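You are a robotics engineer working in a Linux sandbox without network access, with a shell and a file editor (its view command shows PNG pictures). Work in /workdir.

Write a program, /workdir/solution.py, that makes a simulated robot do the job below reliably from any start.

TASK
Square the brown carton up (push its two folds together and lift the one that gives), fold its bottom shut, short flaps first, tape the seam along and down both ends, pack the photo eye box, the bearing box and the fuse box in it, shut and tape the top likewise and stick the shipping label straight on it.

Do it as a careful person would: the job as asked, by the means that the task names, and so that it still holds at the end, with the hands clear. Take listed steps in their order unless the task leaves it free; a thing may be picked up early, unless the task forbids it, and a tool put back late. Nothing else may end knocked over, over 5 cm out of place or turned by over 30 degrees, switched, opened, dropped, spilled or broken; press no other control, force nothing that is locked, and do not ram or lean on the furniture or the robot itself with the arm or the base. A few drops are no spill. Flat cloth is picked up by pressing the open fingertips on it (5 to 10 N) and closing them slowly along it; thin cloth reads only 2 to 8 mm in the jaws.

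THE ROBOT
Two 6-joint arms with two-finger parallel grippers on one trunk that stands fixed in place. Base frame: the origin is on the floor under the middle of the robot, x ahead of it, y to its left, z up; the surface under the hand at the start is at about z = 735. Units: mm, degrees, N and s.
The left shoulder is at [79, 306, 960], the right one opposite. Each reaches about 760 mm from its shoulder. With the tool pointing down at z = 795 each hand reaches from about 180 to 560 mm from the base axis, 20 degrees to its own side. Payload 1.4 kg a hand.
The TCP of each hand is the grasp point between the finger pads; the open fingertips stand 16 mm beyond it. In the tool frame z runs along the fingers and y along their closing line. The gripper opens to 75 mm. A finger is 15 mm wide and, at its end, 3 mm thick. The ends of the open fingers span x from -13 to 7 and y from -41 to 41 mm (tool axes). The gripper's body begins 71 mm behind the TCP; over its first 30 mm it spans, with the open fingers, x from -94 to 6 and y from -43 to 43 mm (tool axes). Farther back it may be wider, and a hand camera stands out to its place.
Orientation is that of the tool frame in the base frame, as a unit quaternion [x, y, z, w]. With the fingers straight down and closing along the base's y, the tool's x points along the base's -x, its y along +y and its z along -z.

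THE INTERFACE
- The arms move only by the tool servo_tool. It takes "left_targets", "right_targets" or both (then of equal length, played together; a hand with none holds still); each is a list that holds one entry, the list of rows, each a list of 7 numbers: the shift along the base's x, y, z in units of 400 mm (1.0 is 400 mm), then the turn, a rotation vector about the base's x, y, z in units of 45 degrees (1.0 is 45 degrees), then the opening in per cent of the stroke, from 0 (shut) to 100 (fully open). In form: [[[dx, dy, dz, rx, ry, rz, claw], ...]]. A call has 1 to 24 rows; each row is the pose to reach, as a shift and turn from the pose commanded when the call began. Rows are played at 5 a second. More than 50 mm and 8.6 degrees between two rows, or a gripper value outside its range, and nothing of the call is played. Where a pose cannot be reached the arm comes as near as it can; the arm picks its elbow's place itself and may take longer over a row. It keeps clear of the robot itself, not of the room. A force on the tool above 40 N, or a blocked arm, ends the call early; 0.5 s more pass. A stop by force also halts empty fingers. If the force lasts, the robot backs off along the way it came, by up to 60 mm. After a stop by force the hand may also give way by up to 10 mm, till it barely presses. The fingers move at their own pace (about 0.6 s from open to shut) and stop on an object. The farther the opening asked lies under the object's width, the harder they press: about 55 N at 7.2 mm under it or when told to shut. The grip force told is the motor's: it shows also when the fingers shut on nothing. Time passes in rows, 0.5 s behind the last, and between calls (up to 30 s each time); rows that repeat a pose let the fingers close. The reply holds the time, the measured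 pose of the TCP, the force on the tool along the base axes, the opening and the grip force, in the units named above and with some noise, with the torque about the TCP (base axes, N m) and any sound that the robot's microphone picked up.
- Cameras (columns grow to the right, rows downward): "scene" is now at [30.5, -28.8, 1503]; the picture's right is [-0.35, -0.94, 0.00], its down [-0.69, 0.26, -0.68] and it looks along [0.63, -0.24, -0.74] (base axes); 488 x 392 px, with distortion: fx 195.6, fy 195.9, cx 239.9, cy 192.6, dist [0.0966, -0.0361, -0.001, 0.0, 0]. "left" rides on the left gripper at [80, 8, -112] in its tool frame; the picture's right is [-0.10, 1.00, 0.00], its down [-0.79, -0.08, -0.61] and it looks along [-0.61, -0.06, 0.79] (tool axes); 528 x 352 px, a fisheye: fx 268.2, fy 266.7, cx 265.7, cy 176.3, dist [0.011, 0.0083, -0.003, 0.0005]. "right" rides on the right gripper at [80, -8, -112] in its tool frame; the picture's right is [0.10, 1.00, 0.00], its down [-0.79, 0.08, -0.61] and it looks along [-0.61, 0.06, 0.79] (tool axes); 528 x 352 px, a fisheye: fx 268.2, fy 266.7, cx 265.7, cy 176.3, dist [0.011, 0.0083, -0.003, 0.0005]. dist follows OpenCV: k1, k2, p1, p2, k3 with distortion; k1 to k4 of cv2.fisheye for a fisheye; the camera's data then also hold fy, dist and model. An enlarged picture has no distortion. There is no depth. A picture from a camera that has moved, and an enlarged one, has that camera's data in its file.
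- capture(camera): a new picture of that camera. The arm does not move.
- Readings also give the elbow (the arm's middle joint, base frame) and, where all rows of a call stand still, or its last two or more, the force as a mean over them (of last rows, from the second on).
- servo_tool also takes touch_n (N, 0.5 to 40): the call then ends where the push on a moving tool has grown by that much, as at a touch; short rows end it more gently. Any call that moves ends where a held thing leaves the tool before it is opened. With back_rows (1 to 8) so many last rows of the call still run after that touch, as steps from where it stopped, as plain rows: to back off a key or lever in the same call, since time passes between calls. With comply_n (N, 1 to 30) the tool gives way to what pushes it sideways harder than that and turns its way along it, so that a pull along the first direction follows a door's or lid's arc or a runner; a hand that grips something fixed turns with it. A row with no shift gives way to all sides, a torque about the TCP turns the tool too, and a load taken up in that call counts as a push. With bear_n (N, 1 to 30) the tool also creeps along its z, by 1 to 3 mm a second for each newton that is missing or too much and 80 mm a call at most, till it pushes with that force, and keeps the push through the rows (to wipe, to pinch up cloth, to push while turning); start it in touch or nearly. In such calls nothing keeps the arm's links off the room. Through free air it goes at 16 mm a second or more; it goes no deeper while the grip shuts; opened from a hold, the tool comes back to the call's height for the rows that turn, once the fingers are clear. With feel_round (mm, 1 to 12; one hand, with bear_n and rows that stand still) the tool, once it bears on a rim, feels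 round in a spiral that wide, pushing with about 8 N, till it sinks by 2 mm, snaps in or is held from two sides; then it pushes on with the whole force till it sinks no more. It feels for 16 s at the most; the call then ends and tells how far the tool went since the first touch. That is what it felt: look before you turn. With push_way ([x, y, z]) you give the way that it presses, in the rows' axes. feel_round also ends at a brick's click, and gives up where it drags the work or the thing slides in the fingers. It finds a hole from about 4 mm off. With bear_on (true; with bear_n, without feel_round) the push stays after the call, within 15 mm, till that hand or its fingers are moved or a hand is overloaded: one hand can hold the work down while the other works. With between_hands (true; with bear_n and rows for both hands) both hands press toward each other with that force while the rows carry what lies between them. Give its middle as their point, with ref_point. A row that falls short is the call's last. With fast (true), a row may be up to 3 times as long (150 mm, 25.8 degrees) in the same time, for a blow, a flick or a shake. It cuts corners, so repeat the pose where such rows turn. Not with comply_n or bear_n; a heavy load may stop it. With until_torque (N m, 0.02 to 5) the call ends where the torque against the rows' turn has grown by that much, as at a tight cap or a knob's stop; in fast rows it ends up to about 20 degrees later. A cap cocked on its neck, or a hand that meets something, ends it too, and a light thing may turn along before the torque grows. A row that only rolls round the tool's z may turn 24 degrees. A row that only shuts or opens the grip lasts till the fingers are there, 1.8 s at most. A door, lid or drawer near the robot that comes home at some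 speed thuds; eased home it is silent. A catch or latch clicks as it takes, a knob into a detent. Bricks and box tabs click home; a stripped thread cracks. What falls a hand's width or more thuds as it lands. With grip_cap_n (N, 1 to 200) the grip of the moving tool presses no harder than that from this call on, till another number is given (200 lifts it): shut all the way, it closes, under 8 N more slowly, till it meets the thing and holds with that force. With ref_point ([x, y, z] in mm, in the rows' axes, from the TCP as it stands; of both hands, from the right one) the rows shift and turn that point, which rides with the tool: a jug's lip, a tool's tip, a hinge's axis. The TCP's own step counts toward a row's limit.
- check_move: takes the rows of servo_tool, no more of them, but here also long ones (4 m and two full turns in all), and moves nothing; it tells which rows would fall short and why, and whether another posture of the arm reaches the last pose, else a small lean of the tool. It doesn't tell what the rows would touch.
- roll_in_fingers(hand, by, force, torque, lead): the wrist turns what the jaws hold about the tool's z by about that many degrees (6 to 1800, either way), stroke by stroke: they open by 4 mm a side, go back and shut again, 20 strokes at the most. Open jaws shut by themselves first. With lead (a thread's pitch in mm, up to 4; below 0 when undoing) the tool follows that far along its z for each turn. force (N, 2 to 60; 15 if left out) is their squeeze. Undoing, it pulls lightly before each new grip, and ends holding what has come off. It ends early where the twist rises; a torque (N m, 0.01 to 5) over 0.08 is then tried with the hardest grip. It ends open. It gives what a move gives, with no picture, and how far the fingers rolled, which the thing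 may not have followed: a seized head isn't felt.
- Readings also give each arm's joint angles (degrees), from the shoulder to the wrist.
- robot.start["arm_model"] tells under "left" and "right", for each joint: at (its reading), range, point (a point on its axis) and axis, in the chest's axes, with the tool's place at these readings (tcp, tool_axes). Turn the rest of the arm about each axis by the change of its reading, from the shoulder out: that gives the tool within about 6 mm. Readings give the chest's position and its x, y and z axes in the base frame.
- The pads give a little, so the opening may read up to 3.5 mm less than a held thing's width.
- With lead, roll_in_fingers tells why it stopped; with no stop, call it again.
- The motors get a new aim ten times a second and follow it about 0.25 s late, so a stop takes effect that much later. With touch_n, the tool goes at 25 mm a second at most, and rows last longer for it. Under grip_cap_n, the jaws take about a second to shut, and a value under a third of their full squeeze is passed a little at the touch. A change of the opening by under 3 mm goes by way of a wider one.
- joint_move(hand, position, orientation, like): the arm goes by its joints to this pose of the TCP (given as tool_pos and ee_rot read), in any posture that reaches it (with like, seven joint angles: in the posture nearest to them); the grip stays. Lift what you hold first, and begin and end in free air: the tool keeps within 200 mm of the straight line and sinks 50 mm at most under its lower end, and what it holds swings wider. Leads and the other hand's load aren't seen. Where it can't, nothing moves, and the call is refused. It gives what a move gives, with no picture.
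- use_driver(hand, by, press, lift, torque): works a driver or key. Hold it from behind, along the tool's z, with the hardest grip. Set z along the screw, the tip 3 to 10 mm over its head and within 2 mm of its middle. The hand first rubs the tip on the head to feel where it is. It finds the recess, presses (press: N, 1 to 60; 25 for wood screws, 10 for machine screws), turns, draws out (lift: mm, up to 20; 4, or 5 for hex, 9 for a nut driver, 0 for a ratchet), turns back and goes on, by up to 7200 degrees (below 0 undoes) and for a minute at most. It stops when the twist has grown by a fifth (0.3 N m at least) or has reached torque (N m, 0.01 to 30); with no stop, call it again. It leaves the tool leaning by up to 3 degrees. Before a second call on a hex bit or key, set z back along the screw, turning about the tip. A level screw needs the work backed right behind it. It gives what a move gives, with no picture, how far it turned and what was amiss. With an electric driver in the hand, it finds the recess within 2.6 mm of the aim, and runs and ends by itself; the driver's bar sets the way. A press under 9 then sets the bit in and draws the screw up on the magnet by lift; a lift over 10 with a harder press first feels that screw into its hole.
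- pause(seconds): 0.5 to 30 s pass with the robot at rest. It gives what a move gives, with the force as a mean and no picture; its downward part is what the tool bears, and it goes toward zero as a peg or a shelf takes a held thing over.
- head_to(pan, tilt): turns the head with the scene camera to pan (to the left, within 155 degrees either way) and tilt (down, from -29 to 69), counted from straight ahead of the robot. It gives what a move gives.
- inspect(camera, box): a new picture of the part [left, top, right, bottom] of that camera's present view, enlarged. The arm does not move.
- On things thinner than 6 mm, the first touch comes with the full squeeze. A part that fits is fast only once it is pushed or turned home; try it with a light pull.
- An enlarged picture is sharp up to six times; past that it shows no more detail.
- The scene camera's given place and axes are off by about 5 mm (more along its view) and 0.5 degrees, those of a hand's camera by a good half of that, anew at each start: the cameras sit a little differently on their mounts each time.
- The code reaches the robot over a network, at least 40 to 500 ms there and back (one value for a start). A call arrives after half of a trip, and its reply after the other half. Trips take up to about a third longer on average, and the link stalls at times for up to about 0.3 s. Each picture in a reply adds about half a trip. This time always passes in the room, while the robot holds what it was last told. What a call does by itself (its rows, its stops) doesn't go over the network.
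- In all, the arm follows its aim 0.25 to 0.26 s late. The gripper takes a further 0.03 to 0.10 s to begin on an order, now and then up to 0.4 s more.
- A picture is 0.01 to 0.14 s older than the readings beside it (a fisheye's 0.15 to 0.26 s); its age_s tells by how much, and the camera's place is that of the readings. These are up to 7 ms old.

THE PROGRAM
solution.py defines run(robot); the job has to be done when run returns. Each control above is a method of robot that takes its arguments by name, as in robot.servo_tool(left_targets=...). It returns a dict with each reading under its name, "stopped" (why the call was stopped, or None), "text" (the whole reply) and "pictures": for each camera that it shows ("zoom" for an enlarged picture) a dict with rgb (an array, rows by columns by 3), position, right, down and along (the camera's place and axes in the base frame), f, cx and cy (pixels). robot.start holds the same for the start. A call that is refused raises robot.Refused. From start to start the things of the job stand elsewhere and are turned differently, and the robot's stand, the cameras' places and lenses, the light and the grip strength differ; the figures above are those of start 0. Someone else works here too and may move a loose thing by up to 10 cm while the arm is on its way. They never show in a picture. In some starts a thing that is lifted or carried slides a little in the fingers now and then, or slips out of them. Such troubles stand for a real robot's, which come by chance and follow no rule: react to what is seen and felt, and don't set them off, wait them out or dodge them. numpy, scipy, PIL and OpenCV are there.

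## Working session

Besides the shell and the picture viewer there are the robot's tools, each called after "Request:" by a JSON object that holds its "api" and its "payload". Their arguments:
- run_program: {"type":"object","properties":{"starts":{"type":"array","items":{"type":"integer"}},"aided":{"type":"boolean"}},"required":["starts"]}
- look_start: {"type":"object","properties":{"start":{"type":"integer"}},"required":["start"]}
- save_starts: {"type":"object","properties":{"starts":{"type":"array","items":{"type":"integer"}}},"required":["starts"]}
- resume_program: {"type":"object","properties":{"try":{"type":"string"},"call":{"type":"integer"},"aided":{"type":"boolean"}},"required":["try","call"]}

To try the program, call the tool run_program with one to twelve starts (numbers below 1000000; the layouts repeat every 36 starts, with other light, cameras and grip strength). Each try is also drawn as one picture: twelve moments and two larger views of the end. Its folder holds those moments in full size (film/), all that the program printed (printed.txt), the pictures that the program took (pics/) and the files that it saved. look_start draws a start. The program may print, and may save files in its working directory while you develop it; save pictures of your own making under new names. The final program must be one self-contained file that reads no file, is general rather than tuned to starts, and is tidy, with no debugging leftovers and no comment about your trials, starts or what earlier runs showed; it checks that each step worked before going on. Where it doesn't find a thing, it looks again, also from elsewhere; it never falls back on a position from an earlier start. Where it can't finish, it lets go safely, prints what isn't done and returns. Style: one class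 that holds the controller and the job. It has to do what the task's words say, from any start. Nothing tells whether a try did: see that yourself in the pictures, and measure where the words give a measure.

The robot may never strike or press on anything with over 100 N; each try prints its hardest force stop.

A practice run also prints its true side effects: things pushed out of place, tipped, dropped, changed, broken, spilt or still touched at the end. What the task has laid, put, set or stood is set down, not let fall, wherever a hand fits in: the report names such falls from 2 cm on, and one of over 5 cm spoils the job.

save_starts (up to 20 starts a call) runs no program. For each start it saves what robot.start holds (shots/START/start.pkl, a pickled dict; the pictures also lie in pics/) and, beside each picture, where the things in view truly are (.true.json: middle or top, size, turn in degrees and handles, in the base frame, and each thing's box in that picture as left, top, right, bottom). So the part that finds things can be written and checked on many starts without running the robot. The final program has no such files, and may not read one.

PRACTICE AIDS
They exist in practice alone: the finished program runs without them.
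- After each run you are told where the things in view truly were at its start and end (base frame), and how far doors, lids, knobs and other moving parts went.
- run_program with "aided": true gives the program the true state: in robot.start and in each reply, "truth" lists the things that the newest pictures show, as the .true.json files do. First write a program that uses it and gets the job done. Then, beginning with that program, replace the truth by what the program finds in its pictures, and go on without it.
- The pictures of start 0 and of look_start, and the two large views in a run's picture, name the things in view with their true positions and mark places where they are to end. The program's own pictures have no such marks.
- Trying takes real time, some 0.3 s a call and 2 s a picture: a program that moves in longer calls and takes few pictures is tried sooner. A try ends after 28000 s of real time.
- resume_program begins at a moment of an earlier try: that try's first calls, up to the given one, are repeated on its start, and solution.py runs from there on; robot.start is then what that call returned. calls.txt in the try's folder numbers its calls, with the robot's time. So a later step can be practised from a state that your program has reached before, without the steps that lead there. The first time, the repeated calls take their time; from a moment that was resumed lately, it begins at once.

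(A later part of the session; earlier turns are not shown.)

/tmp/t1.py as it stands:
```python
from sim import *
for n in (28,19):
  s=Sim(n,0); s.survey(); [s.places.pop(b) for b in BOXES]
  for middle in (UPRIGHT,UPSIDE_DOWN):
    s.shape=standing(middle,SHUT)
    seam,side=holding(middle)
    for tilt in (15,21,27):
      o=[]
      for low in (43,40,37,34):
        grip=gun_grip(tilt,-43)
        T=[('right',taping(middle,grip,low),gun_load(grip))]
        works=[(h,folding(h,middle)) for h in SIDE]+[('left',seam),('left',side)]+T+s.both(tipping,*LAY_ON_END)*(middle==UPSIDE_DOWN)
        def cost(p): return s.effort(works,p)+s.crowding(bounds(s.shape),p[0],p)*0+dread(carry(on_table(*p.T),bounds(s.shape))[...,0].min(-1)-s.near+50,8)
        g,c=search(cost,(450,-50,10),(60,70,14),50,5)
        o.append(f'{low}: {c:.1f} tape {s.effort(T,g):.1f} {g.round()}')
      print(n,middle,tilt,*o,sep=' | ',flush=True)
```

```bash
cd /workdir && cat g3.py; cat t1.py; cat dev.py; cat harness.py; cat mk.sh; cat lg.sh
```

```text
from dev import *
import re
def cases():
    for s in (27,26,19,11,3,34,41,43,45,50,59,36):
        run=f'046_start{s}'; log=open(f'runs/{run}/log.txt').read().split('\n')
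        st=[int(l.split()[0]) for l in log if '==== 6' in l][0]; j=job_at(run,st); cam=j.mounts['right']@nudge(j.errors['right'][9:])
        for l in log:
            if 'gun grip' in l: tilt=float(re.findall(r'tilt (-?\d+)',l)[0]); x=round(float(re.findall(r'\[\s*(-?[\d.]+)',l)[0])-TIP*sin(tilt))
            if 'gun_slide' in l:
                n=int(l.split()[0]); a,b=caps(run,n-16,n)[-2:]
                yield f'{s}/{n}',tilt,x,cam,view_of(load(pic_at(run,a))),view_of(load(pic_at(run,b)))
    for f,g in (('19/gun_209','19/gun_254'),('3/gun_197','3/gun_223'),('32/gun_423','32/gun_447')):
        (a,gun),(b,_)=(pickle.load(open(f'runs/045_start{k}.pkl','rb')) for k in (f,g))
        yield f,21,-43,inverse(gun@gun_grip(21,-43))@a['pose'],a,b
def seat(before,now,cam,tilt,x):
    def pixels(grips,points): return project(dict(before,pose=cam),carry(inverse(grips),points))
    def bands(view):
        light=np.log(view['light']); rise=cv2.Sobel(light,cv2.CV_32F,0,1)/4
        return rise/(abs(rise)+.06)
    grip=gun_grip(tilt,x)
    face=block(np.arange(-16,96,1.5),np.arange(-30,4,1.5),[24.4]); end=block(np.arange(-36,-17,1.),np.arange(-26,-9,1.5),[15])
    points=np.vstack([face,end]); local=carry(inverse(grip@cam),points); px=pixels(grip,points)
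    mid=project(dict(before,pose=cam),np.array([-27,0,-23.]))
    keep=(abs(px[:,0]-mid[0]-2)<15)&(px[:,1]<mid[1]+LOW); points,px=points[keep],px[keep]
    a=sample(bands(before),px); a-=a.mean()
    grid=block(np.arange(-6,32,1.),np.arange(-4,22,1.),[0])
    grips=np.array([shift(z=dz)@gun_grip(tilt+p,x) for p,dz,_ in grid])
    b=sample(bands(now),pixels(grips,points)); b-=b.mean(-1,keepdims=True)
    s=b@a/length(b)/length(a)
    k=s.argmax(); zero=s[(grid[:,0]==0)&(grid[:,1]==0)][0]
    lat=carry(grips[k]@inverse(grip),ROLLER[None])[0]-ROLLER
    return f'pitch {grid[k,0]:3.0f} dz {grid[k,1]:3.0f} score {s[k]:.2f} zero {zero:5.2f} lateral {lat[2]:3.0f}'
if __name__=='__main__':
  LOW=50
  out=[f'{name:8.8s}t{tilt:.0f} '+seat(a,b,cam,tilt,x) for name,tilt,x,cam,a,b in cases()]
  for i in range(0,len(out),2): print(' | '.join(out[i:i+2]))
import re,sys
for s in sys.argv[2].split(','):
    out=None
    for l in open(f'runs/{sys.argv[1]}_start{s}/log.txt'):
        if 'gun_slide' in l or 'gun_seat' in l:
            if out and 'e' in out: print(out)
            out=f'{s}/{l.split()[0]}'.ljust(7); heard=''
        elif out is not None:
            if 'heard' in l: heard+=''.join(w[0] for w in re.findall('rip|snap',l))
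            elif 'roll: roller' in l:
                e=re.findall(r' e\[([^\]]*)\]',l)[0].replace('.','').split(); e=[str(int(v)) for v in e]
                out+=' e'+','.join(e)+':'+heard; heard=''
            elif 'let_go' in l: out+=' !'+l.split('Error: ')[-1].strip()[:24]; print(out); out=None
            elif 'tape_cover' in l: out+=' cover'+l.split(':')[-1][:5]; print(out); out=None
import glob,json,pickle,time,sys,os
os.environ.setdefault('OMP_NUM_THREADS','1'); os.environ.setdefault('OPENBLAS_NUM_THREADS','1')
_all=f'/tmp/all_{os.getpid()}.py'
open(_all,'w').write(''.join(open(f).read() for f in sorted(glob.glob('/workdir/src/*.py'))))
exec(compile(open(_all).read(),_all,'exec'))
np.set_printoptions(precision=1,suppress=True,linewidth=200)
def load(f):
    c=json.load(open(f[:-4]+'.json')); c['rgb']=cv2.imread(f)[...,::-1].copy(); return c
def draw(view,shape,im=None,col=(0,255,0),s=1):
    if im is None: im=cv2.resize(np.ascontiguousarray(view['rgb'][...,::-1]),None,fx=s,fy=s,interpolation=cv2.INTER_CUBIC)
    for c,V in shape:
        r=(project(view,outline(view,V,10)@V)+.5)*s-.5
        cv2.polylines(im,[np.round(r*16).astype(np.int32)],True,col,1,cv2.LINE_AA,4)
    return im
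def tile(ims,cols,f='v/m.png'):
    h=max(i.shape[0] for i in ims);w=max(i.shape[1] for i in ims)
    ims=[np.pad(i,((0,h-i.shape[0]),(0,w-i.shape[1]),(0,0))) for i in ims]; ims+=[ims[0]*0]*(-len(ims)%cols)
    cv2.imwrite(f,np.vstack([np.hstack(ims[i:i+cols]) for i in range(0,len(ims),cols)]))
def tp(t,dyaw=0): return np.array([*t['centre'][:2],t['yaw']+dyaw])
class _U(pickle.Unpickler):
    def find_class(s,m,n):
        return globals()[n] if n in globals() and not m.startswith('numpy') and m!='builtins' else super().find_class(m,n)
def job_at(run,call):
    k,st=_U(open(f'/workdir/runs/{run}/state_{call}.pkl','rb')).load()
    j=Packer.__new__(Packer); j.__dict__.update({'gun_home':None,**st},loads=dict.fromkeys(SIDE,EMPTY),returns={},homes={},adrift=set()); j.boxes={n:Box(*st.get('boxes',BOXES)[n]) for n in BOXES}; return j
def zoom_at(run,call):
    """the zoom picture of this inspect call"""
    calls=[int(l.split()[0]) for l in open(f'/workdir/runs/{run}/calls.txt') if 'inspect' in l]
    return sorted(glob.glob(f'/workdir/runs/{run}/pics/*zoom.png'))[calls.index(call)]
def zoom_after(run,call):
    return zoom_at(run,min(int(l.split()[0]) for l in open(f'/workdir/runs/{run}/calls.txt') if 'inspect' in l and int(l.split()[0])>call))
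def pic_at(run,call):
    """the picture of this capture or inspect call"""
    calls=[int(l.split()[0]) for l in open(f'/workdir/runs/{run}/calls.txt') if 'inspect' in l or 'capture' in l]
    fs=[f for f in sorted(glob.glob(f'/workdir/runs/{run}/pics/*.png')) if not os.path.basename(f).startswith('000')]
    return fs[calls.index(call)]
def caps(run,a,b,kind='capture'):
    return [int(l.split()[0]) for l in open(f'/workdir/runs/{run}/calls.txt') if kind in l and a<=int(l.split()[0])<=b]


# ======== development harness
import pickle, time, traceback
np.set_printoptions(precision=1, suppress=True, linewidth=200)
class Counting:
    def __init__(s, robot, n): s.robot = robot; s.n = n; s.start = robot.start; s.Refused = robot.Refused; s.truth = {}; s.now = []; s.t = 0
    def __getattr__(s, k):
        f = getattr(s.robot, k)
        def g(**a):
            s.n += 1
            try: r = f(**a)
            except s.Refused as e: LOG(f'REFUSED {k} {e}'); raise
            s.t = r.get('time_s', s.t)
            js = lambda: ' '.join(str([round(v) for v in r.get(h + '_joint angles', [])]) for h in SIDE)
            if r.get('stopped'): LOG(f'STOP {k} {r["stopped"][:90]} {js()}')
            if r.get('heard'): LOG(f'heard {r["heard"]}')
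            if 'out of reach' in r.get('text', ''): LOG('REACH ' + r['text'][r['text'].index('out of reach') - 11:][:260].replace('\n', ' ') + js())
            if k in ('inspect', 'capture'): s.now = r.get('truth') or []; s.truth.update({t['name']: t for t in s.now})
            return r
        return g
def LOG(t):
    with open('log.txt', 'a') as f: f.write(f'{C.n:4d} {C.t:4.0f} {time.process_time():4.0f} {t}\n')
def traced(name, after=None, before=None):
    f = getattr(Packer, name)
    def g(s, *a, **k):
        if before: LOG(f'{name} {before(s, *a, **k)}')
        r = f(s, *a, **k)
        if after:
            t = after(s, r, *a, **k)
            if t: LOG(f'{name}: {t}')
        return r
    setattr(Packer, name, g)
def angles():
    o = [''.join(w[0] for w in t['name'].split()[2:]).replace('bw', 'Bw') + f"={t['now']:.0f}" for t in C.now if 'now' in t]
    o += [f"{t['name'][:7]}{[round(v) for v in t['centre']]}y{t['yaw']:.0f}t{t['tilt']}" for t in C.now if t['name'] in ('brown carton', 'shipping label', *BOXES)]
    return ' '.join(sorted(o))
TRUE = {'carton': 'brown carton', 'label': 'shipping label', 'tape gun': 'red tape gun', 'leaflet': 'carton leaflet'}
def versus(s, n):
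    t = C.truth.get(TRUE.get(n, n)); return f"{n} {s.places.get(n)} true {t and (t['centre'], t['yaw'], t['tilt'])}"
traced('survey', lambda s, r: f'edges {s.near} {s.left}\n' + '\n'.join('      ' + versus(s, n) for n in s.places))
traced('fit_arm', lambda s, r, h: f'{h} {len(s.sightings[h])} {s.errors[h]}')
traced('measure', lambda s, r, *a: f"{r} {s.places['carton']} {angles()}")
_match = Packer.match
def match(*a):
    r = _match(*a); LOG(f'match_carton {r[0]} {r[1]:.2f}'); return r
Packer.match = staticmethod(match)
for _n in ('tape_cover', 'label_on_top', 'seen_inside'): traced(_n, lambda s, r, *a: f'{r}')
traced('push_box', lambda s, r, n: f'{n} {s.places[n]}')
traced('measure_corner', lambda s, r: f"{s.corner:.1f} {s.places['carton']} {angles()}")
traced('refind', lambda s, r, n: versus(s, n) + ' ON SIDE' * (s.boxes.get(n) != BOXES.get(n)))
traced('confirm', lambda s, r, h, n: f'{2 * six_of(inverse(on_table(*s.places[n])) @ r @ on_table(*s.places[n]))[[0, 1, 5]]}')
traced('follow', lambda s, r, ways, *a, **k: ' | '.join(f"{h[0]} {origin(w.poses[-1]).round()} e{(origin(s.tip(h)) - origin(w.poses[-1])).round()} F{w.forces[-1].round()} w{s.opening(h):.0f}" for h, w in ways.items()))
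for _n in ('slide', 'haul'): traced(_n, before=lambda s, g, *a: f"{s.places['carton']} -> {g}")
traced('drag', before=lambda s, h, n, p, w, g: f"{h} {n} {s.places[n]} -> {g}")
traced('squeeze', before=lambda s, m, g, *a, **k: f"half {m[1]:.0f} {s.places['carton']} -> {g}")
traced('shift_box', lambda s, r, n, d: f'{n} {s.places[n]}')
def rolled(s, r, tape, hold):
    F = inverse(on_table(*s.places['carton'])); p = s.loads['right'].point; now = carry(F @ s.tip('right'), p[None])[0]; aim_ = carry(F @ tape.poses[-1], p[None])[0]
    s.zoom((*s.places['carton'][:2], 880), 560)
    return f"roller {aim_.round()} e{(now - aim_).round()} turn {six_of(F @ s.tip('right') @ inverse(tape.poses[-1]) @ inverse(F))[3:].round()} {angles()}"
traced('roll', rolled)
traced('trim', lambda s, r, h, w, *a: f'{origin(r)} left {s.miss(h, w)}')
_choose = Packer.choose_gun_grip
def choose(s):
    r = _choose(s); s.grip_ = r[0]; LOG(f'gun grip {origin(r[0])} tilt {bearing(-r[0][2, 2], r[0][0, 2]):.0f} cost {r[2]:.1f}'); return r
Packer.choose_gun_grip = choose
traced('gun_slide', lambda s, r, b: f'{r}')
_set_down = Packer.set_down
def set_down(s, hand, name, phases, place=None):
    follow, n = s.follow, [0]
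    def spy(ways, *a, **k):
        follow(ways, *a, **k)
        if a == (10, 2) and (origin(s.tip(hand)) - origin(phases[0].poses[-1]))[2] >= 11 and not n[0]:
            n[0] = 1; s.zoom(origin(s.tip(hand)) + 60 * Z, 450); s.hand_view(hand)
            LOG(f'HIGH {name} q {s.read_joints(hand)} lag {s.command[hand][:6] - s.read_joints(hand)} local {six_of(inverse(on_table(*s.places["carton"])) @ s.tip(hand) @ inverse(DOWN))} {angles()}')
    s.follow = spy
    try: return _set_down(s, hand, name, phases, place)
    finally: del s.follow
Packer.set_down = set_down
traced('break_open', lambda s, r, p: f"{r} span {length(origin(s.tip('left')) - origin(s.tip('right'))):.1f}")
traced('let_go', before=lambda s: traceback.format_exc(limit=-1).strip().split('\n')[-1])
_plan = Packer.plan
def plan(s, hand, action, start=None, goal=None, load=EMPTY, blocks=()):
    c = s.rate(hand, action, s.places['carton'] if start is None else start, goal, load, blocks=blocks)
    if c.min() > 8: LOG(f'plan {hand} cost {c.min():.1f} option {c.argmin()}')
    return _plan(s, hand, action, start, goal, load, blocks)
Packer.plan = plan
def run(robot):
    global C
    C = Counting(robot, RESUME[1] if RESUME else 0); first = 0
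    if RESUME:
        job = Packer.__new__(Packer); first, state = pickle.load(open(f'/workdir/runs/{RESUME[0]}/state_{RESUME[1]}.pkl', 'rb')); job.__dict__.update({'gun_home': None, **state}, robot=C, loads=dict.fromkeys(SIDE, EMPTY), returns={}, adrift=set()); job.boxes = {n: Box(*state.get('boxes', BOXES)[n]) for n in BOXES}; first -= 10 <= first < 15 and RESUME[0] < '043'
    else: job = Packer(C)
    todo = job.steps()
    def wrapped(k, name, step):
        def g():
            state = {a: v for a, v in job.__dict__.items() if a not in ('robot', 'steps', 'loads', 'returns')}
            state['sight'] = None; state['boxes'] = {n: tuple(b) for n, b in job.boxes.items()}
            if state['scene']: state['scene'] = {a: v for a, v in state['scene'].items() if a not in ('rgb', 'chroma', 'tints')}
            state['reading'] = {a: v for a, v in state['reading'].items() if a != 'pictures'}
            pickle.dump((k, state), open(f'state_{C.n}.pkl', 'wb')); LOG(f'==== {k} {name}'); step()
        return g
    job.steps = lambda: [(n, wrapped(k, n, f)) for k, (n, f) in enumerate(todo)][first:UPTO]
    try: job.run()
    except Exception: LOG(traceback.format_exc()); print(traceback.format_exc()[-600:])
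    try:
        job.zoom((*job.places['carton'][:2], 800), 450); C.capture(camera='scene')
        LOG('final ' + angles() + str([(t['centre'], t['yaw']) for t in C.now if t['name'] in ('red tape gun', 'label feeder')]))
        if C.now: job.stand_back(PARKED); C.head_to(pan=150., tilt=0.)
    except Exception: pass
    LOG('end')
#!/bin/bash
# mk.sh [upto] [try call]  -> development build;  mk.sh final -> clean build
if [ "$1" = final ]; then cat src/*.py > solution.py; exit; fi
R=None; [ -n "$2" ] && R="('$2', $3)"
(echo "import os; os.environ['OPENBLAS_NUM_THREADS']='1'"; cat src/*.py; echo "UPTO, RESUME = ${1:-99}, $R"; cat harness.py; [ -n "$X" ] && cat $X) > solution.py; python -m py_compile solution.py && echo built
#!/bin/bash
# lg.sh try from to [width]: compact log
awk -v a=${2:-0} -v b=${3:-99999} '$1+0>=a && $1+0<=b' runs/$1/log.txt | grep -v -E 'match_carton|fit_arm' | sed -E 's/ (bearing|fuse bo|photo e|shippin)\[[^ ]+ [^ ]+ [^ ]+//g; s/ F\[-?0\. +-?0\. +-?0\.\]//g; s/\.( |\])/\1/g; s/ +/ /g; s/\[ /[/g; s/follow: //; s/ \(the readings.*//; s/ [a-z]{3}=-?[01]\b//g' | cut -c1-${4:-170}
```

```bash
cd /workdir && python t1.py 046 27,26,19,11,3,34,41,43,45,50,59,36
```

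```text
27/250  !the tape gun slipped
27/365  !the tape gun slides in t
27/459  !the tape gun slides in t
27/508  e1,0,3:r e-7,1,-1: e3,-2,-2:r e-1,2,-1:rrrr e4,-5,1:r e4,-4,3:r e3,-2,-2:s cover 1.0

27/743  !stopped in row 11 (right
27/797  !the tape gun does not go
27/909  !stopped in row 24 (right
26/246  !the tape gun slides in t
26/329  !the tape gun slides in t
19/242  e-3,0,-1:r e-7,0,-3: e3,-2,-3:r e-3,2,0:rrrr e5,-2,5:r e5,-2,5:r e4,-4,-2: e2,-3,-2:s cover 1.0

19/455  e1,1,-3:rsrr e-9,1,-6: e-1,-2,-6:r e-4,1,-2:rrrr e-5,2,0:r e-3,2,2:r e-5,3,0:s cover 1.0

11/242  e3,-1,-3:r e-9,0,-5: e0,-1,-5:r e0,-1,2:rrrrr e2,-2,2:r e2,-3,0:r e2,-1,-1:s cover 1.0

11/468  e4,0,-4:rsr e-8,1,-3: e2,0,-2:r e-1,0,-1:rrrrr e-1,-2,0:r e0,-2,-1:r e-1,-2,-2:s cover 1.0

3/268   e3,-2,-3:r e-6,0,-3:r e2,-1,-1:sr e-1,2,4: !the tape does not run
3/374   !the hand did not get rou
34/255  e2,-3,0:r e-5,1,-2: e3,-2,-1:r e-1,0,1:rrrr e5,-4,4:r e5,-5,2:r e4,-5,-2:s cover 1.0

34/554  e5,2,-2:rr e-10,2,-6: e-2,-1,-6:sr e0,-1,4:r !the tape does not run
34/635  e5,2,4:rr e-9,2,-5: e-1,-2,-5:r e-4,3,-2:rrrr e-3,2,2:r e-2,3,0:r e-4,2,-1:s cover 1.0

41/184  e3,-2,2:r e-7,0,-6: e-1,-3,-5:r e0,-2,1:rrrr e9,-6,5:r e8,-6,4:r e10,-6,1: e7,-4,-1:s cover 1.0

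41/365  e4,2,0:rr e-9,2,-6: e-5,-1,-7:r e-1,1,0:rrrrr e0,-1,2:r e1,-2,-1:r e0,-1,-1:s cover 1.0

43/224  e2,-4,-3: e3,-4,-1: e-1,-3,-3: e3,-4,-5: e-6,-2,-6: e4,-3,-2: !the tape does not stick
43/317  e6,-5,-1:r e-8,1,-3: e5,-3,-3:sr e-1,0,5:r !the tape does not run
43/371  e6,-4,0: e7,-4,-2: e3,-4,-3: e5,-6,1: e-3,-4,-6: e4,-4,1: !the tape does not stick
45/219  e3,0,0:r e-8,0,-6: e1,-2,-5:r e-1,0,1:rrrrr e6,-4,3:r e6,-3,3:r e6,-4,0:s cover 1.0

45/437  e3,2,0:rr e-10,1,-6: e-5,-1,-7:r e-1,1,1:rrrr e-1,-1,0:r e-2,-1,0:r e-2,-2,0:s cover 1.0

50/180  e4,-1,4:r e-7,1,-6: e0,-3,-5:r e-1,1,1:rrrr e10,-5,7:r e9,-5,4:r e9,-6,1: e8,-5,0:s cover 1.0

50/367  e5,2,0:rr e-7,2,-8: e-1,-2,-7:r e-2,2,0:rrrrr e0,0,1:r e0,-1,0:r e0,-1,0:s cover 1.0

59/221  e4,-2,-1:r e-8,1,-6: e2,-3,-5:r e-1,0,1:rrrrr e6,-5,4:r e6,-4,3:r e6,-6,-1:s cover 1.0

59/492  e6,1,-5:rsrr e-9,1,-3: e-1,-2,-7:r e-1,0,-1:rrrr e2,-3,-1:r e2,-3,-3:r e2,-5,-1:s cover 1.0

36/240  e2,-4,1:r e-5,2,1: e-1,-1,0:r !a pose was out of reach
36/293  e6,-1,2:r e-3,0,1: e-1,-1,0:r e-2,0,-1:rrrr e6,-5,2:r e7,-5,1:r e6,-4,-1:s cover 1.0

36/525  e9,3,7:rr e-6,2,-3: e-2,1,-3:sr e-1,-1,0:r !the tape does not run
36/582  e9,2,3:rr e-5,3,0: e0,1,-1:sr e-1,0,4:rs !the tape does not run
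```

```bash
cd /workdir && cat src/a_geo.py | sed -n 1,158p; sed -n 1,153p src/c_shapes.py
```

```text
"""Squares up a carton, tapes its bottom, packs three boxes, tapes its top and labels it.

Units are mm, degrees, N and s. Poses are 4 x 4 matrices in the base frame, and most functions
take stacks of them. A hand's pose is that of its fingertips.
"""
import itertools
import re
from collections import namedtuple
from contextlib import contextmanager, suppress

import cv2
import numpy as np
from scipy.ndimage import map_coordinates
from scipy.optimize import least_squares
from scipy.spatial.transform import Rotation

X, Y, Z = np.eye(3)
SIDE = {'left': 1, 'right': -1}
TABLE = 735.


# ---------------------------------------------------------------- geometry

def cos(degrees):
    return np.cos(np.radians(degrees))


def sin(degrees):
    return np.sin(np.radians(degrees))


def bearing(x, y):
    return np.degrees(np.arctan2(y, x))


def wrap(angle, period=360):
    return (angle + period / 2) % period - period / 2


def length(vectors):
    return np.linalg.norm(vectors, axis=-1)


def shift(x=0., y=0., z=0.):
    pose = np.tile(np.eye(4), np.broadcast(x, y, z).shape + (1, 1))
    pose[..., 0, 3], pose[..., 1, 3], pose[..., 2, 3] = x, y, z
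    return pose


def turn(axis, degrees):
    skew = np.zeros((4, 4))
    skew[:3, :3] = np.cross(np.eye(3), axis)
    return np.eye(4) + np.multiply.outer(sin(degrees), skew) + np.multiply.outer(1 - cos(degrees), skew @ skew)


def shear(degrees):
    return np.array([[1, sin(degrees), 0, 0], [0, cos(degrees), 0, 0], [0, 0, 1, 0], [0, 0, 0, 1]])


def nudge(six):
    """The pose given by a shift and a rotation vector."""
    pose = shift(*six[:3])
    pose[:3, :3] = Rotation.from_rotvec(six[3:], degrees=True).as_matrix()
    return pose


def six_of(pose):
    return np.r_[pose[:3, 3], Rotation.from_matrix(pose[:3, :3]).as_rotvec(degrees=True)]


def on_table(x, y, yaw):
    return shift(x, y, TABLE) @ turn(Z, yaw)


def origin(pose):
    return pose[..., :3, 3]


def carry(pose, points):
    """Points given in the frame of a pose, in the frame that the pose is given in."""
    return points @ np.swapaxes(pose[..., :3, :3], -1, -2) + pose[..., None, :3, 3]


def direct(pose, vector):
    return (pose[..., :3, :3] @ np.asarray(vector, float)[..., None])[..., 0]


inverse = np.linalg.inv
DOWN = turn(Y, 180)


# ---------------------------------------------------------------- the arms

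TIP = 16.                                            # fingertips beyond the TCP
UPPER_ARM, FOREARM, ELBOW_RISE, WRIST, HAND, HAND_OFFSET = 264., 245., 60., 74., 166.3 + TIP, 44.
JOINT_AXES = (Z, Y, Y, Y, Z, X)
JOINT_LOW = np.array([-148, -88, 18, -88, -88, -118.])
JOINT_HIGH = np.array([148, 118, 175, 88, 88, 118.])
STIFFNESS = np.radians([80, 80, 80, 10, 10, 10])     # N m a degree, of the motors
FLEX = np.array([0, .05, .05, .5, .4, 0])            # degrees a N m that the readings miss
MOST_LAG = 102.                                      # an arm that lags much more is taken for blocked
LINK_MASSES = np.array([1.4, 1., .45, .35, .65])
LINKS = (shift(), shift(20), shift(z=UPPER_ARM) @ turn(Y, -90), shift(FOREARM, 0, ELBOW_RISE), shift(WRIST), shift())
LAST_LINK = shift(HAND, 0, -HAND_OFFSET) @ turn(Y, 90)


def arm_frames(hand, joints):
    """The poses of the six joints and of the fingertips."""
    frames = [shift(60, 300 * SIDE[hand], 960)]
    for link, axis, angle in zip(LINKS, JOINT_AXES, np.moveaxis(joints, -1, 0)):
        frames.append(frames[-1] @ link @ turn(axis, angle))
    return frames[1:] + [frames[-1] @ LAST_LINK]


def solve_arm(hand, pose):
    """The joints for a pose, and how far they are from their limits (negative: out of reach)."""
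    wrist = origin(pose @ inverse(LAST_LINK)) - [60, 300 * SIDE[hand], 960]
    yaw = bearing(wrist[..., 0], wrist[..., 1])
    local = turn(Z, -yaw) @ pose @ turn(Y, -90)
    pitch = wrap(bearing(local[..., 0, 0], -local[..., 2, 0]) - 60) + 60
    swing = np.degrees(np.arcsin(np.clip(local[..., 1, 0], -1, 1)))
    rest = turn(Z, -swing) @ turn(Y, -pitch) @ local
    out = length(wrist[..., :2]) - 20 - WRIST * cos(pitch)
    up = wrist[..., 2] + WRIST * sin(pitch)
    a, b, c = UPPER_ARM, np.hypot(FOREARM, ELBOW_RISE), np.hypot(out, up)
    shoulder = bearing(up, out) - np.degrees(np.arccos(np.clip((a * a + c * c - b * b) / (2 * a * c), -1, 1)))
    elbow = bearing(FOREARM, ELBOW_RISE) + np.degrees(np.arccos(np.clip((c * c - a * a - b * b) / (2 * a * b), -1, 1)))
    roll = bearing(rest[..., 1, 1], rest[..., 2, 1])
    joints = np.stack([yaw, shoulder, elbow, pitch - shoulder - elbow + 90, swing, roll], -1)
    room = np.minimum(joints - JOINT_LOW, JOINT_HIGH - joints).min(-1)
    return joints, np.minimum(room, (a + b - c) / 2)


def levers(frames):
    """The axes of the joints, and how far the fingertips move for a radian of each."""
    axes = np.stack([direct(frame, axis) for frame, axis in zip(frames, JOINT_AXES)], -2)
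    return axes, np.cross(axes, np.stack([origin(frames[6]) - origin(frame) for frame in frames[:6]], -2))


def sag(frames):
    """How far the arm's own weight bends each joint beyond its reading."""
    at = [origin(frame) for frame in frames]
    centres = np.stack([(at[1] + at[2]) / 2, (at[2] + at[3]) / 2, at[4], origin(frames[5] @ shift(25)),
                        origin(frames[6] @ shift(-HAND_OFFSET, 0, -111))], -2)
    torques = []
    for k, (frame, axis) in enumerate(zip(frames, JOINT_AXES)):
        borne = slice(max(k - 1, 0), None)
        lever = LINK_MASSES[borne] @ (centres[..., borne, :] - at[k][..., None, :])
        torques.append((direct(frame, axis) * np.cross(lever, -9.81 * Z)).sum(-1))
    return np.stack(torques, -1) / 1000 * FLEX


def true_pose(hand, joints, errors):
    """Where the fingertips are at these readings; errors holds six joint offsets and a shift."""
    bent = joints + errors[:6] + sag(arm_frames(hand, joints))
    return shift(*errors[6:9]) @ arm_frames(hand, bent)[-1]


# ---------------------------------------------------------------- the things of the job

BOARD, CARTON_LENGTH, CARTON_WIDTH, FLAP, SLOT = 3.4, 220., 150., 75., 2.6
HALF_HEIGHTS = (51., 47.5, 51., 47.5)               # of the walls; the long ones come first and third
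UPRIGHT, UPSIDE_DOWN = 54.4, 126.                    # heights of the carton's middle on its bottom and on its open top
FLAT = 2.2                                           # angle between the walls of the folded carton
Box = namedtuple('Box', 'colour long wide high weight berth')
BOXES = {'photo eye box': Box('blue', 98., 48., 38., 1., (0, 36)),
         'bearing box': Box('green', 54., 54., 30., 2.2, (-38, -35)),
         'fuse box': Box('yellow', 66., 40., 26., .5, (39, -33))}
LABEL_LENGTH, LABEL_WIDTH, FEEDER_HEIGHT = 114., 76., 75.


def block(xs, ys, zs):
    return np.array(list(itertools.product(xs, ys, zs)), float)


def drum(x, y, radius, zs, sides=24):
    angles = np.arange(sides) * 360 / sides
    return np.concatenate([np.column_stack([x + radius * cos(angles), y + radius * sin(angles), z + 0 * angles])
                           for z in zs])


def placed(pose, shape):
    return [(colour, carry(pose, corners)) for colour, corners in shape]


def carton_shape(corner=90., upper=(0, 0, 0, 0), lower=(0, 0, 0, 0)):
    """The carton round its middle, x along its length; corner is the angle between its walls."""
    parts, across = [], np.array([cos(corner), sin(corner), 0]) * CARTON_WIDTH / 2
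    for k, half in enumerate(HALF_HEIGHTS):
        middle, width = (X * CARTON_LENGTH / 2, CARTON_WIDTH) if k % 2 else (-across, CARTON_LENGTH)
        wall = turn(Z, 180 * (k // 2)) @ shift(*middle) @ turn(Z, corner * (k % 2))
        parts.append(carry(wall, block((-width / 2, width / 2), (-BOARD, 0), (-half, half))))
        flap = block((SLOT - width / 2, width / 2 - SLOT), (-BOARD, 0), (0, FLAP))
        parts.append(carry(wall @ shift(z=half) @ turn(X, -upper[k]), flap))
        parts.append(carry(wall @ turn(Y, 180) @ shift(z=half) @ turn(X, -lower[k]), flap))
    return [('card', corners) for corners in parts]


def lying_shape(corner):
    """The carton on its lower long wall, round that wall's middle; x points to the folding side."""
    rise = shift(cos(corner) * CARTON_WIDTH / 2, 0, BOARD + sin(corner) * CARTON_WIDTH / 2)
    return placed(rise @ turn(X, 90), carton_shape(corner))


OPEN, SHUT = (0, 0), (90, 90)                        # angles of a pair of flaps; first that of the left hand's flap
SPRUNG = 48                                          # angle of a flap that was held down and let go again


def standing(middle, short=OPEN, long=OPEN):
    """The carton with its upper flaps at these angles; middle is UPRIGHT or UPSIDE_DOWN."""
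    upper = long[1], short[1], long[0], short[0]
    return placed(shift(z=middle), carton_shape(90, upper, [90 * (middle == UPRIGHT)] * 4))


ON_END = placed(shift(z=CARTON_LENGTH / 2 + BOARD) @ turn(Y, 90), carton_shape(upper=[90] * 4))


def box_shape(box):
    return [(box.colour, block((-box.long / 2, box.long / 2), (-box.wide / 2, box.wide / 2), (0, box.high)))]


def on_its_side(box):
    return box._replace(wide=box.high, high=box.wide)


# x points from the free end of the label to its far end
LABEL = [('white', block((-LABEL_LENGTH / 2, LABEL_LENGTH / 2), (-LABEL_WIDTH / 2, LABEL_WIDTH / 2), [FEEDER_HEIGHT]))]


# The tape gun's x runs from its handle to its roller, and its z along the roller.
GUN_REST, HANDLE = 29., 22.                          # height of its middle when it lies on the table; width of its handle
ROLLER, ROLLER_RADIUS = np.array([141.5, -50.5, 0]), 12.
GUN = [('red', np.vstack([block((-150, -21.5), (-28.5, -7.5), (-14, 14)), block((-148, -23.5), (-26, -10), (-16, 16))])),
       ('amber', drum(38, 8.5, 53.5, (-24.4, 24.4))), ('black', drum(*ROLLER[:2], 11.5, (-25, 25), 12))]

LEAFLET_FACE = shift(-96.5) @ turn(Y, 29) @ turn(Y, -90)
LEAFLET_PICTURES = np.array([[218, 151, 0], [228, 50, 0], [230, -50, 0], [232, -149, 0], [137, 150, 0], [140, 50, 0],
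                             [130, -50, 0], [52, 100, 0], [58, -101, 0]], float)
LEAFLET = [('card', carry(LEAFLET_FACE, drum(x, y, 30, [0], 8))) for x, y, _ in LEAFLET_PICTURES]


def ring(x, y, z, middle=0):
    """Eight points round a rectangle."""
    return np.delete(block((middle - x, middle, middle + x), (-y, 0, y), [z]), 4, 0)


def box_marks(box):
    return [(box.colour, ring(box.long / 2 + beyond, box.wide / 2 + beyond, box.high), weight)
            for beyond, weight in ((-4, 1), (30, -1))]


# What to look for from above: a colour, points of the thing, and whether it shows there or not.
MARKS = {
    'carton': [('card', ring(173, 114, 10, 75), 1), ('card', ring(200, 140, 10, 75), -1)],
    'tape gun': [('amber', drum(38, 8.5, 46, [53], 8), .5), ('red', block((-135, -90, -45, 38), [-16], [45]), .5),
                 ('red', block((-135, -90), (-75, 40), [45]), -.5), ('amber', drum(38, 8.5, 95, [53], 8), -.5)],
    'label': [('white', ring(42, 28, FEEDER_HEIGHT), 1), ('white', block((0, 35, 70), (-49, 49), [FEEDER_HEIGHT]), -.75),
              ('white', block([72], (-20, 20), [FEEDER_HEIGHT]), -.25)],
    'leaflet': [('card', carry(LEAFLET_FACE, LEAFLET_PICTURES), 1.3),
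                ('card', carry(LEAFLET_FACE, LEAFLET_PICTURES + [0, -56, 0]), -.7),
                ('card', carry(LEAFLET_FACE, block((35, 70), (-175, -20, 20, 175), [0])), -.6)],
    **{name: box_marks(box) for name, box in BOXES.items()}}
SHAPES = {'tape gun': placed(shift(z=GUN_REST), GUN), 'label': LABEL, 'leaflet': LEAFLET}


def scan(view, marks, xs, ys, yaws):
    """How well marks fit at best within these ranges, up to about 1, and at which place (x, y, yaw)."""
    step, border = 4, 80
    xs, ys = (np.arange(low - step * border, high + step * border, step) for low, high in (xs, ys))
    maps = {(colour, z): from_above(view, cv2.blur(tint(view, colour), (3, 3)), TABLE + z, xs, ys)
            for colour, z in {(colour, round(z, -1)) for colour, points, _ in marks for z in points[:, 2]}}
    best = 0., (0., 0., 0.)
    for yaw in yaws:
        score = 0
        for colour, points, weight in marks:
            for x, y, z in carry(turn(Z, yaw), points):
                i, j = round(x / step), round(y / step)
                score = score + weight / len(points) * maps[colour, round(z, -1)][border + i:i - border, border + j:j - border]
        i, j = np.unravel_index(np.nan_to_num(score).argmax(), score.shape)
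        if score[i, j] > best[0]:
            best = score[i, j], (xs[border + i], ys[border + j], yaw)
    return best


def table_edges(view):
    """The x of the table's near edge, or of what hides it, and the y of its left edge."""
    def last_rise(light):
        rises = np.ma.masked_invalid(np.log(light[6:] / light[:-6]))
        strength = np.array([np.percentile(row.compressed(), 30) if row.count() > 15 else 0 for row in rises])
        return np.nonzero(strength >= min(.3, .7 * strength.max()))[0][-1]
    grey = np.where(tint(view, 'card') > .6, np.nan, view['light'])
    xs, ys = np.arange(120, 460, 2.), np.arange(620, 150, -2.)
    near = xs[last_rise(from_above(view, grey, TABLE, xs, np.arange(-450, 240, 6.)))]
    return near, ys[last_rise(from_above(view, grey, TABLE, np.arange(near + 30, 800, 6), ys).T)]


def settle(view, thing, place):
    """The place of a thing with this shape, refined in a close view, and how well it fits."""
    def shape(values):
        return placed(on_table(*values), thing)
    if thing is not LABEL:
        place = climb(lambda values: agreement(view, shape(values)), place, (6, 6, 6))[0]
    return fit(lambda values: [(view, shape(values))], place, (10, 10, 10), (24, 12, 8, 4, 2, 2))[:2]


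def slot_light(view, place):
    """How light the folded carton is where the slots between its flaps should be."""
    slots = carry(on_table(*place), block(range(32, 50, 2), np.r_[-120:-55:4, 58:120:4], [9]))
    return sample(view['light'], project(view, slots), 255).reshape(9, -1).mean(1).min()
```

```bash
cd /workdir && ./lg.sh 046_start34 552 572 230; ./lg.sh 046_start36 523 540 230;  ./lg.sh 046_start19 453 462 230; sed -n 555,566p runs/046_start34/calls.txt | cut -c1-300
```

```text
 552 1285 100 r [591 -151 970] e[-1 -1 1] w22
 554 1286 100 gun_slide: 0
 555 1288 100 r [591 -151 970] e[-1 -1 1] w22
 555 1288 100 trim: [0 0 0] left [-2.8 0.9 0.7]
 556 1291 100 heard rip, rip
 556 1291 100 r [574 -151 1009] e[1 1 -2] F[-6 -0 0] w22 | l [417 -166 844] e[-2 9 4] F[5 0 -15] w41
 557 1291 100 roll: roller [122 -0 95] e[5 2 -2] turn [0 -1 0] Bw=92 bbf=90 brown c[471, -244, 787]y-180t90 btf=90 fbf=90 ftf=90 lbf=90 ltf=91 rtf=92 rw=88
 558 1294 100 r [529 -151 1034] e[-3 1 -5] F[-0 -0 -1] w22 | l [417 -166 844] e[-3 7 4] F[0 0 -15] w41
 559 1294 100 roll: roller [96 -0 123] e[-10 2 -6] turn [0 2 -0] Bw=92 bbf=90 brown c[471, -244, 787]y-180t90 btf=90 fbf=90 ftf=90 lbf=90 ltf=91 rtf=92 rw=88
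 560 1297 100 heard snap, rip
 560 1297 100 r [491 -151 1034] e[1 1 -6] F[-0 -0 -9] w22 | l [417 -166 844] e[-4 7 4] F[0 0 -15] w41
 561 1297 100 roll: roller [58 -0 123] e[-2 -1 -6] turn [-1 1 -0] Bw=92 bbf=90 brown c[471, -245, 787]y-180t90 btf=90 fbf=90 ftf=90 lbf=90 ltf=91 rtf=92 rw=88
 562 1300 100 heard rip
 562 1300 100 r [582 -151 1042] e[-1 -1 4] w22 | l [417 -166 844] e[-4 6 4] F[0 0 -15] w41
 563 1300 100 roll: roller [149 -0 130] e[-0 -1 4] turn [0 -0 -0] Bw=92 bbf=90 brown c[471, -245, 787]y-180t90 btf=90 fbf=90 ftf=90 lbf=90 ltf=91 rtf=92 rw=88
 563 1300 100 let_go RuntimeError: the tape does not run
 564 1303 100 l [413 -160 908] e[-10 13 -26] w53
 565 1305 100 r [581 -152 1046] e[-0 -0 -2] w22
 568 1318 100 heard snap
 570 1322 100 r [559 -617 849] e[-0 0 4] w22
 571 1323 100 r [559 -617 849] e[-0 0 4] w22
 571 1323 100 trim: [0 0 0] left [-0.5 0.3 5.2]
 572 1327 100 r [559 -617 749] e[-1 -0 5] F[0 0 -2] w22
 523 1217 102 r [524 -5 973] e[-0 -1 4] w22
 525 1218 102 gun_slide: 1
 526 1219 102 r [524 -5 973] e[0 -1 5] w22
 526 1219 102 trim: [0 0 0] left [-0.4 -0.1 4.4]
 527 1222 102 heard rip, rip
 527 1222 102 r [507 -9 1012] e[-0 1 7] F[-6 -2 0] w22 | l [362 -66 844] e[-4 8 1] F[5 1 -15] w41
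 528 1222 102 roll: roller [122 -0 95] e[9 3 7] turn [1 -3 1] Bw=93 bbf=90 brown c[447, -130, 787]y-164t90 btf=90 fbf=90 ftf=90 lbf=90 ltf=93 rtf=94 rw=87
 529 1225 102 r [464 -21 1037] e[-0 0 -2] F[-0 -0 -1] w22 | l [362 -66 844] e[-5 6 1] F[0 0 -15] w41
 530 1225 102 roll: roller [96 0 123] e[-6 2 -3] turn [0 2 -0] Bw=93 bbf=90 brown c[447, -130, 787]y-164t90 btf=90 fbf=90 ftf=90 lbf=90 ltf=93 rtf=94 rw=87
 531 1227 102 heard snap, rip
 531 1227 102 r [427 -31 1037] e[1 1 -2] F[-0 -0 -9] w22 | l [362 -66 844] e[-5 6 1] F[0 0 -15] w41
 532 1227 102 roll: roller [58 0 123] e[-2 1 -3] turn [-0 1 0] Bw=93 bbf=90 brown c[447, -130, 787]y-164t90 btf=90 fbf=90 ftf=90 lbf=90 ltf=93 rtf=94 rw=87
 533 1231 102 heard rip
 533 1231 102 r [515 -7 1045] e[-1 -1 0] w22 | l [362 -66 844] e[-6 6 2] F[0 0 -15] w41
 534 1231 102 roll: roller [149 0 130] e[-1 -1 0] turn [0 -0 -0] Bw=93 bbf=90 brown c[447, -130, 787]y-164t90 btf=90 fbf=90 ftf=90 lbf=90 ltf=93 rtf=94 rw=87
 534 1231 102 let_go RuntimeError: the tape does not run
 535 1234 102 l [356 -61 906] e[0 1 -4] w53
 536 1235 102 r [514 -8 1047] e[0 0 -3] w22
 539 1247 102 heard snap
 453 1158 116 r [558 -93 973] e[-1 0 5] w22
 455 1159 116 gun_slide: 1
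 456 1160 116 r [558 -93 973] e[-1 0 5] w22
 456 1160 116 trim: [0 0 0] left [-1.3 1.7 5.3]
 457 1163 116 heard rip, snap, rip, rip
 457 1163 116 r [541 -95 1012] e[1 1 -3] F[-6 -0 0] w22 | l [388 -123 844] e[-3 8 3] F[5 0 -15] w42
 458 1163 116 roll: roller [122 0 95] e[1 1 -3] turn [-0 -0 0] Bw=92 bbf=90 brown c[447, -203, 787]y-175t90 btf=90 fbf=90 ftf=90 lbf=90 ltf=94 rtf=95 rw=88
 459 1166 116 r [496 -98 1037] e[-2 1 -5] F[-0 -0 -1] w22 | l [388 -123 844] e[-4 6 3] F[0 0 -15] w42
 460 1166 116 roll: roller [96 0 123] e[-9 1 -6] turn [0 2 -0] Bw=92 bbf=90 brown c[447, -203, 787]y-175t90 btf=90 fbf=90 ftf=90 lbf=90 ltf=94 rtf=95 rw=88
 461 1169 116 heard rip
 461 1169 116 r [458 -101 1037] e[1 1 -6] F[-0 -0 -9] w22 | l [388 -123 844] e[-5 5 3] F[0 0 -15] w42
 462 1169 116 roll: roller [58 0 123] e[-1 -2 -6] turn [-1 0 0] Bw=92 bbf=90 brown c[447, -203, 787]y-175t90 btf=90 fbf=90 ftf=90 lbf=90 ltf=94 rtf=95 rw=88
555 1287.7 s servo_tool
556 1290.8 s servo_tool
557 1291.0 s inspect
558 1294.2 s servo_tool
559 1294.3 s inspect
560 1296.7 s servo_tool
561 1296.9 s inspect
562 1300.1 s servo_tool
563 1300.2 s inspect
564 1303.4 s servo_tool
565 1304.7 s servo_tool
566 1310.2 s servo_tool
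```

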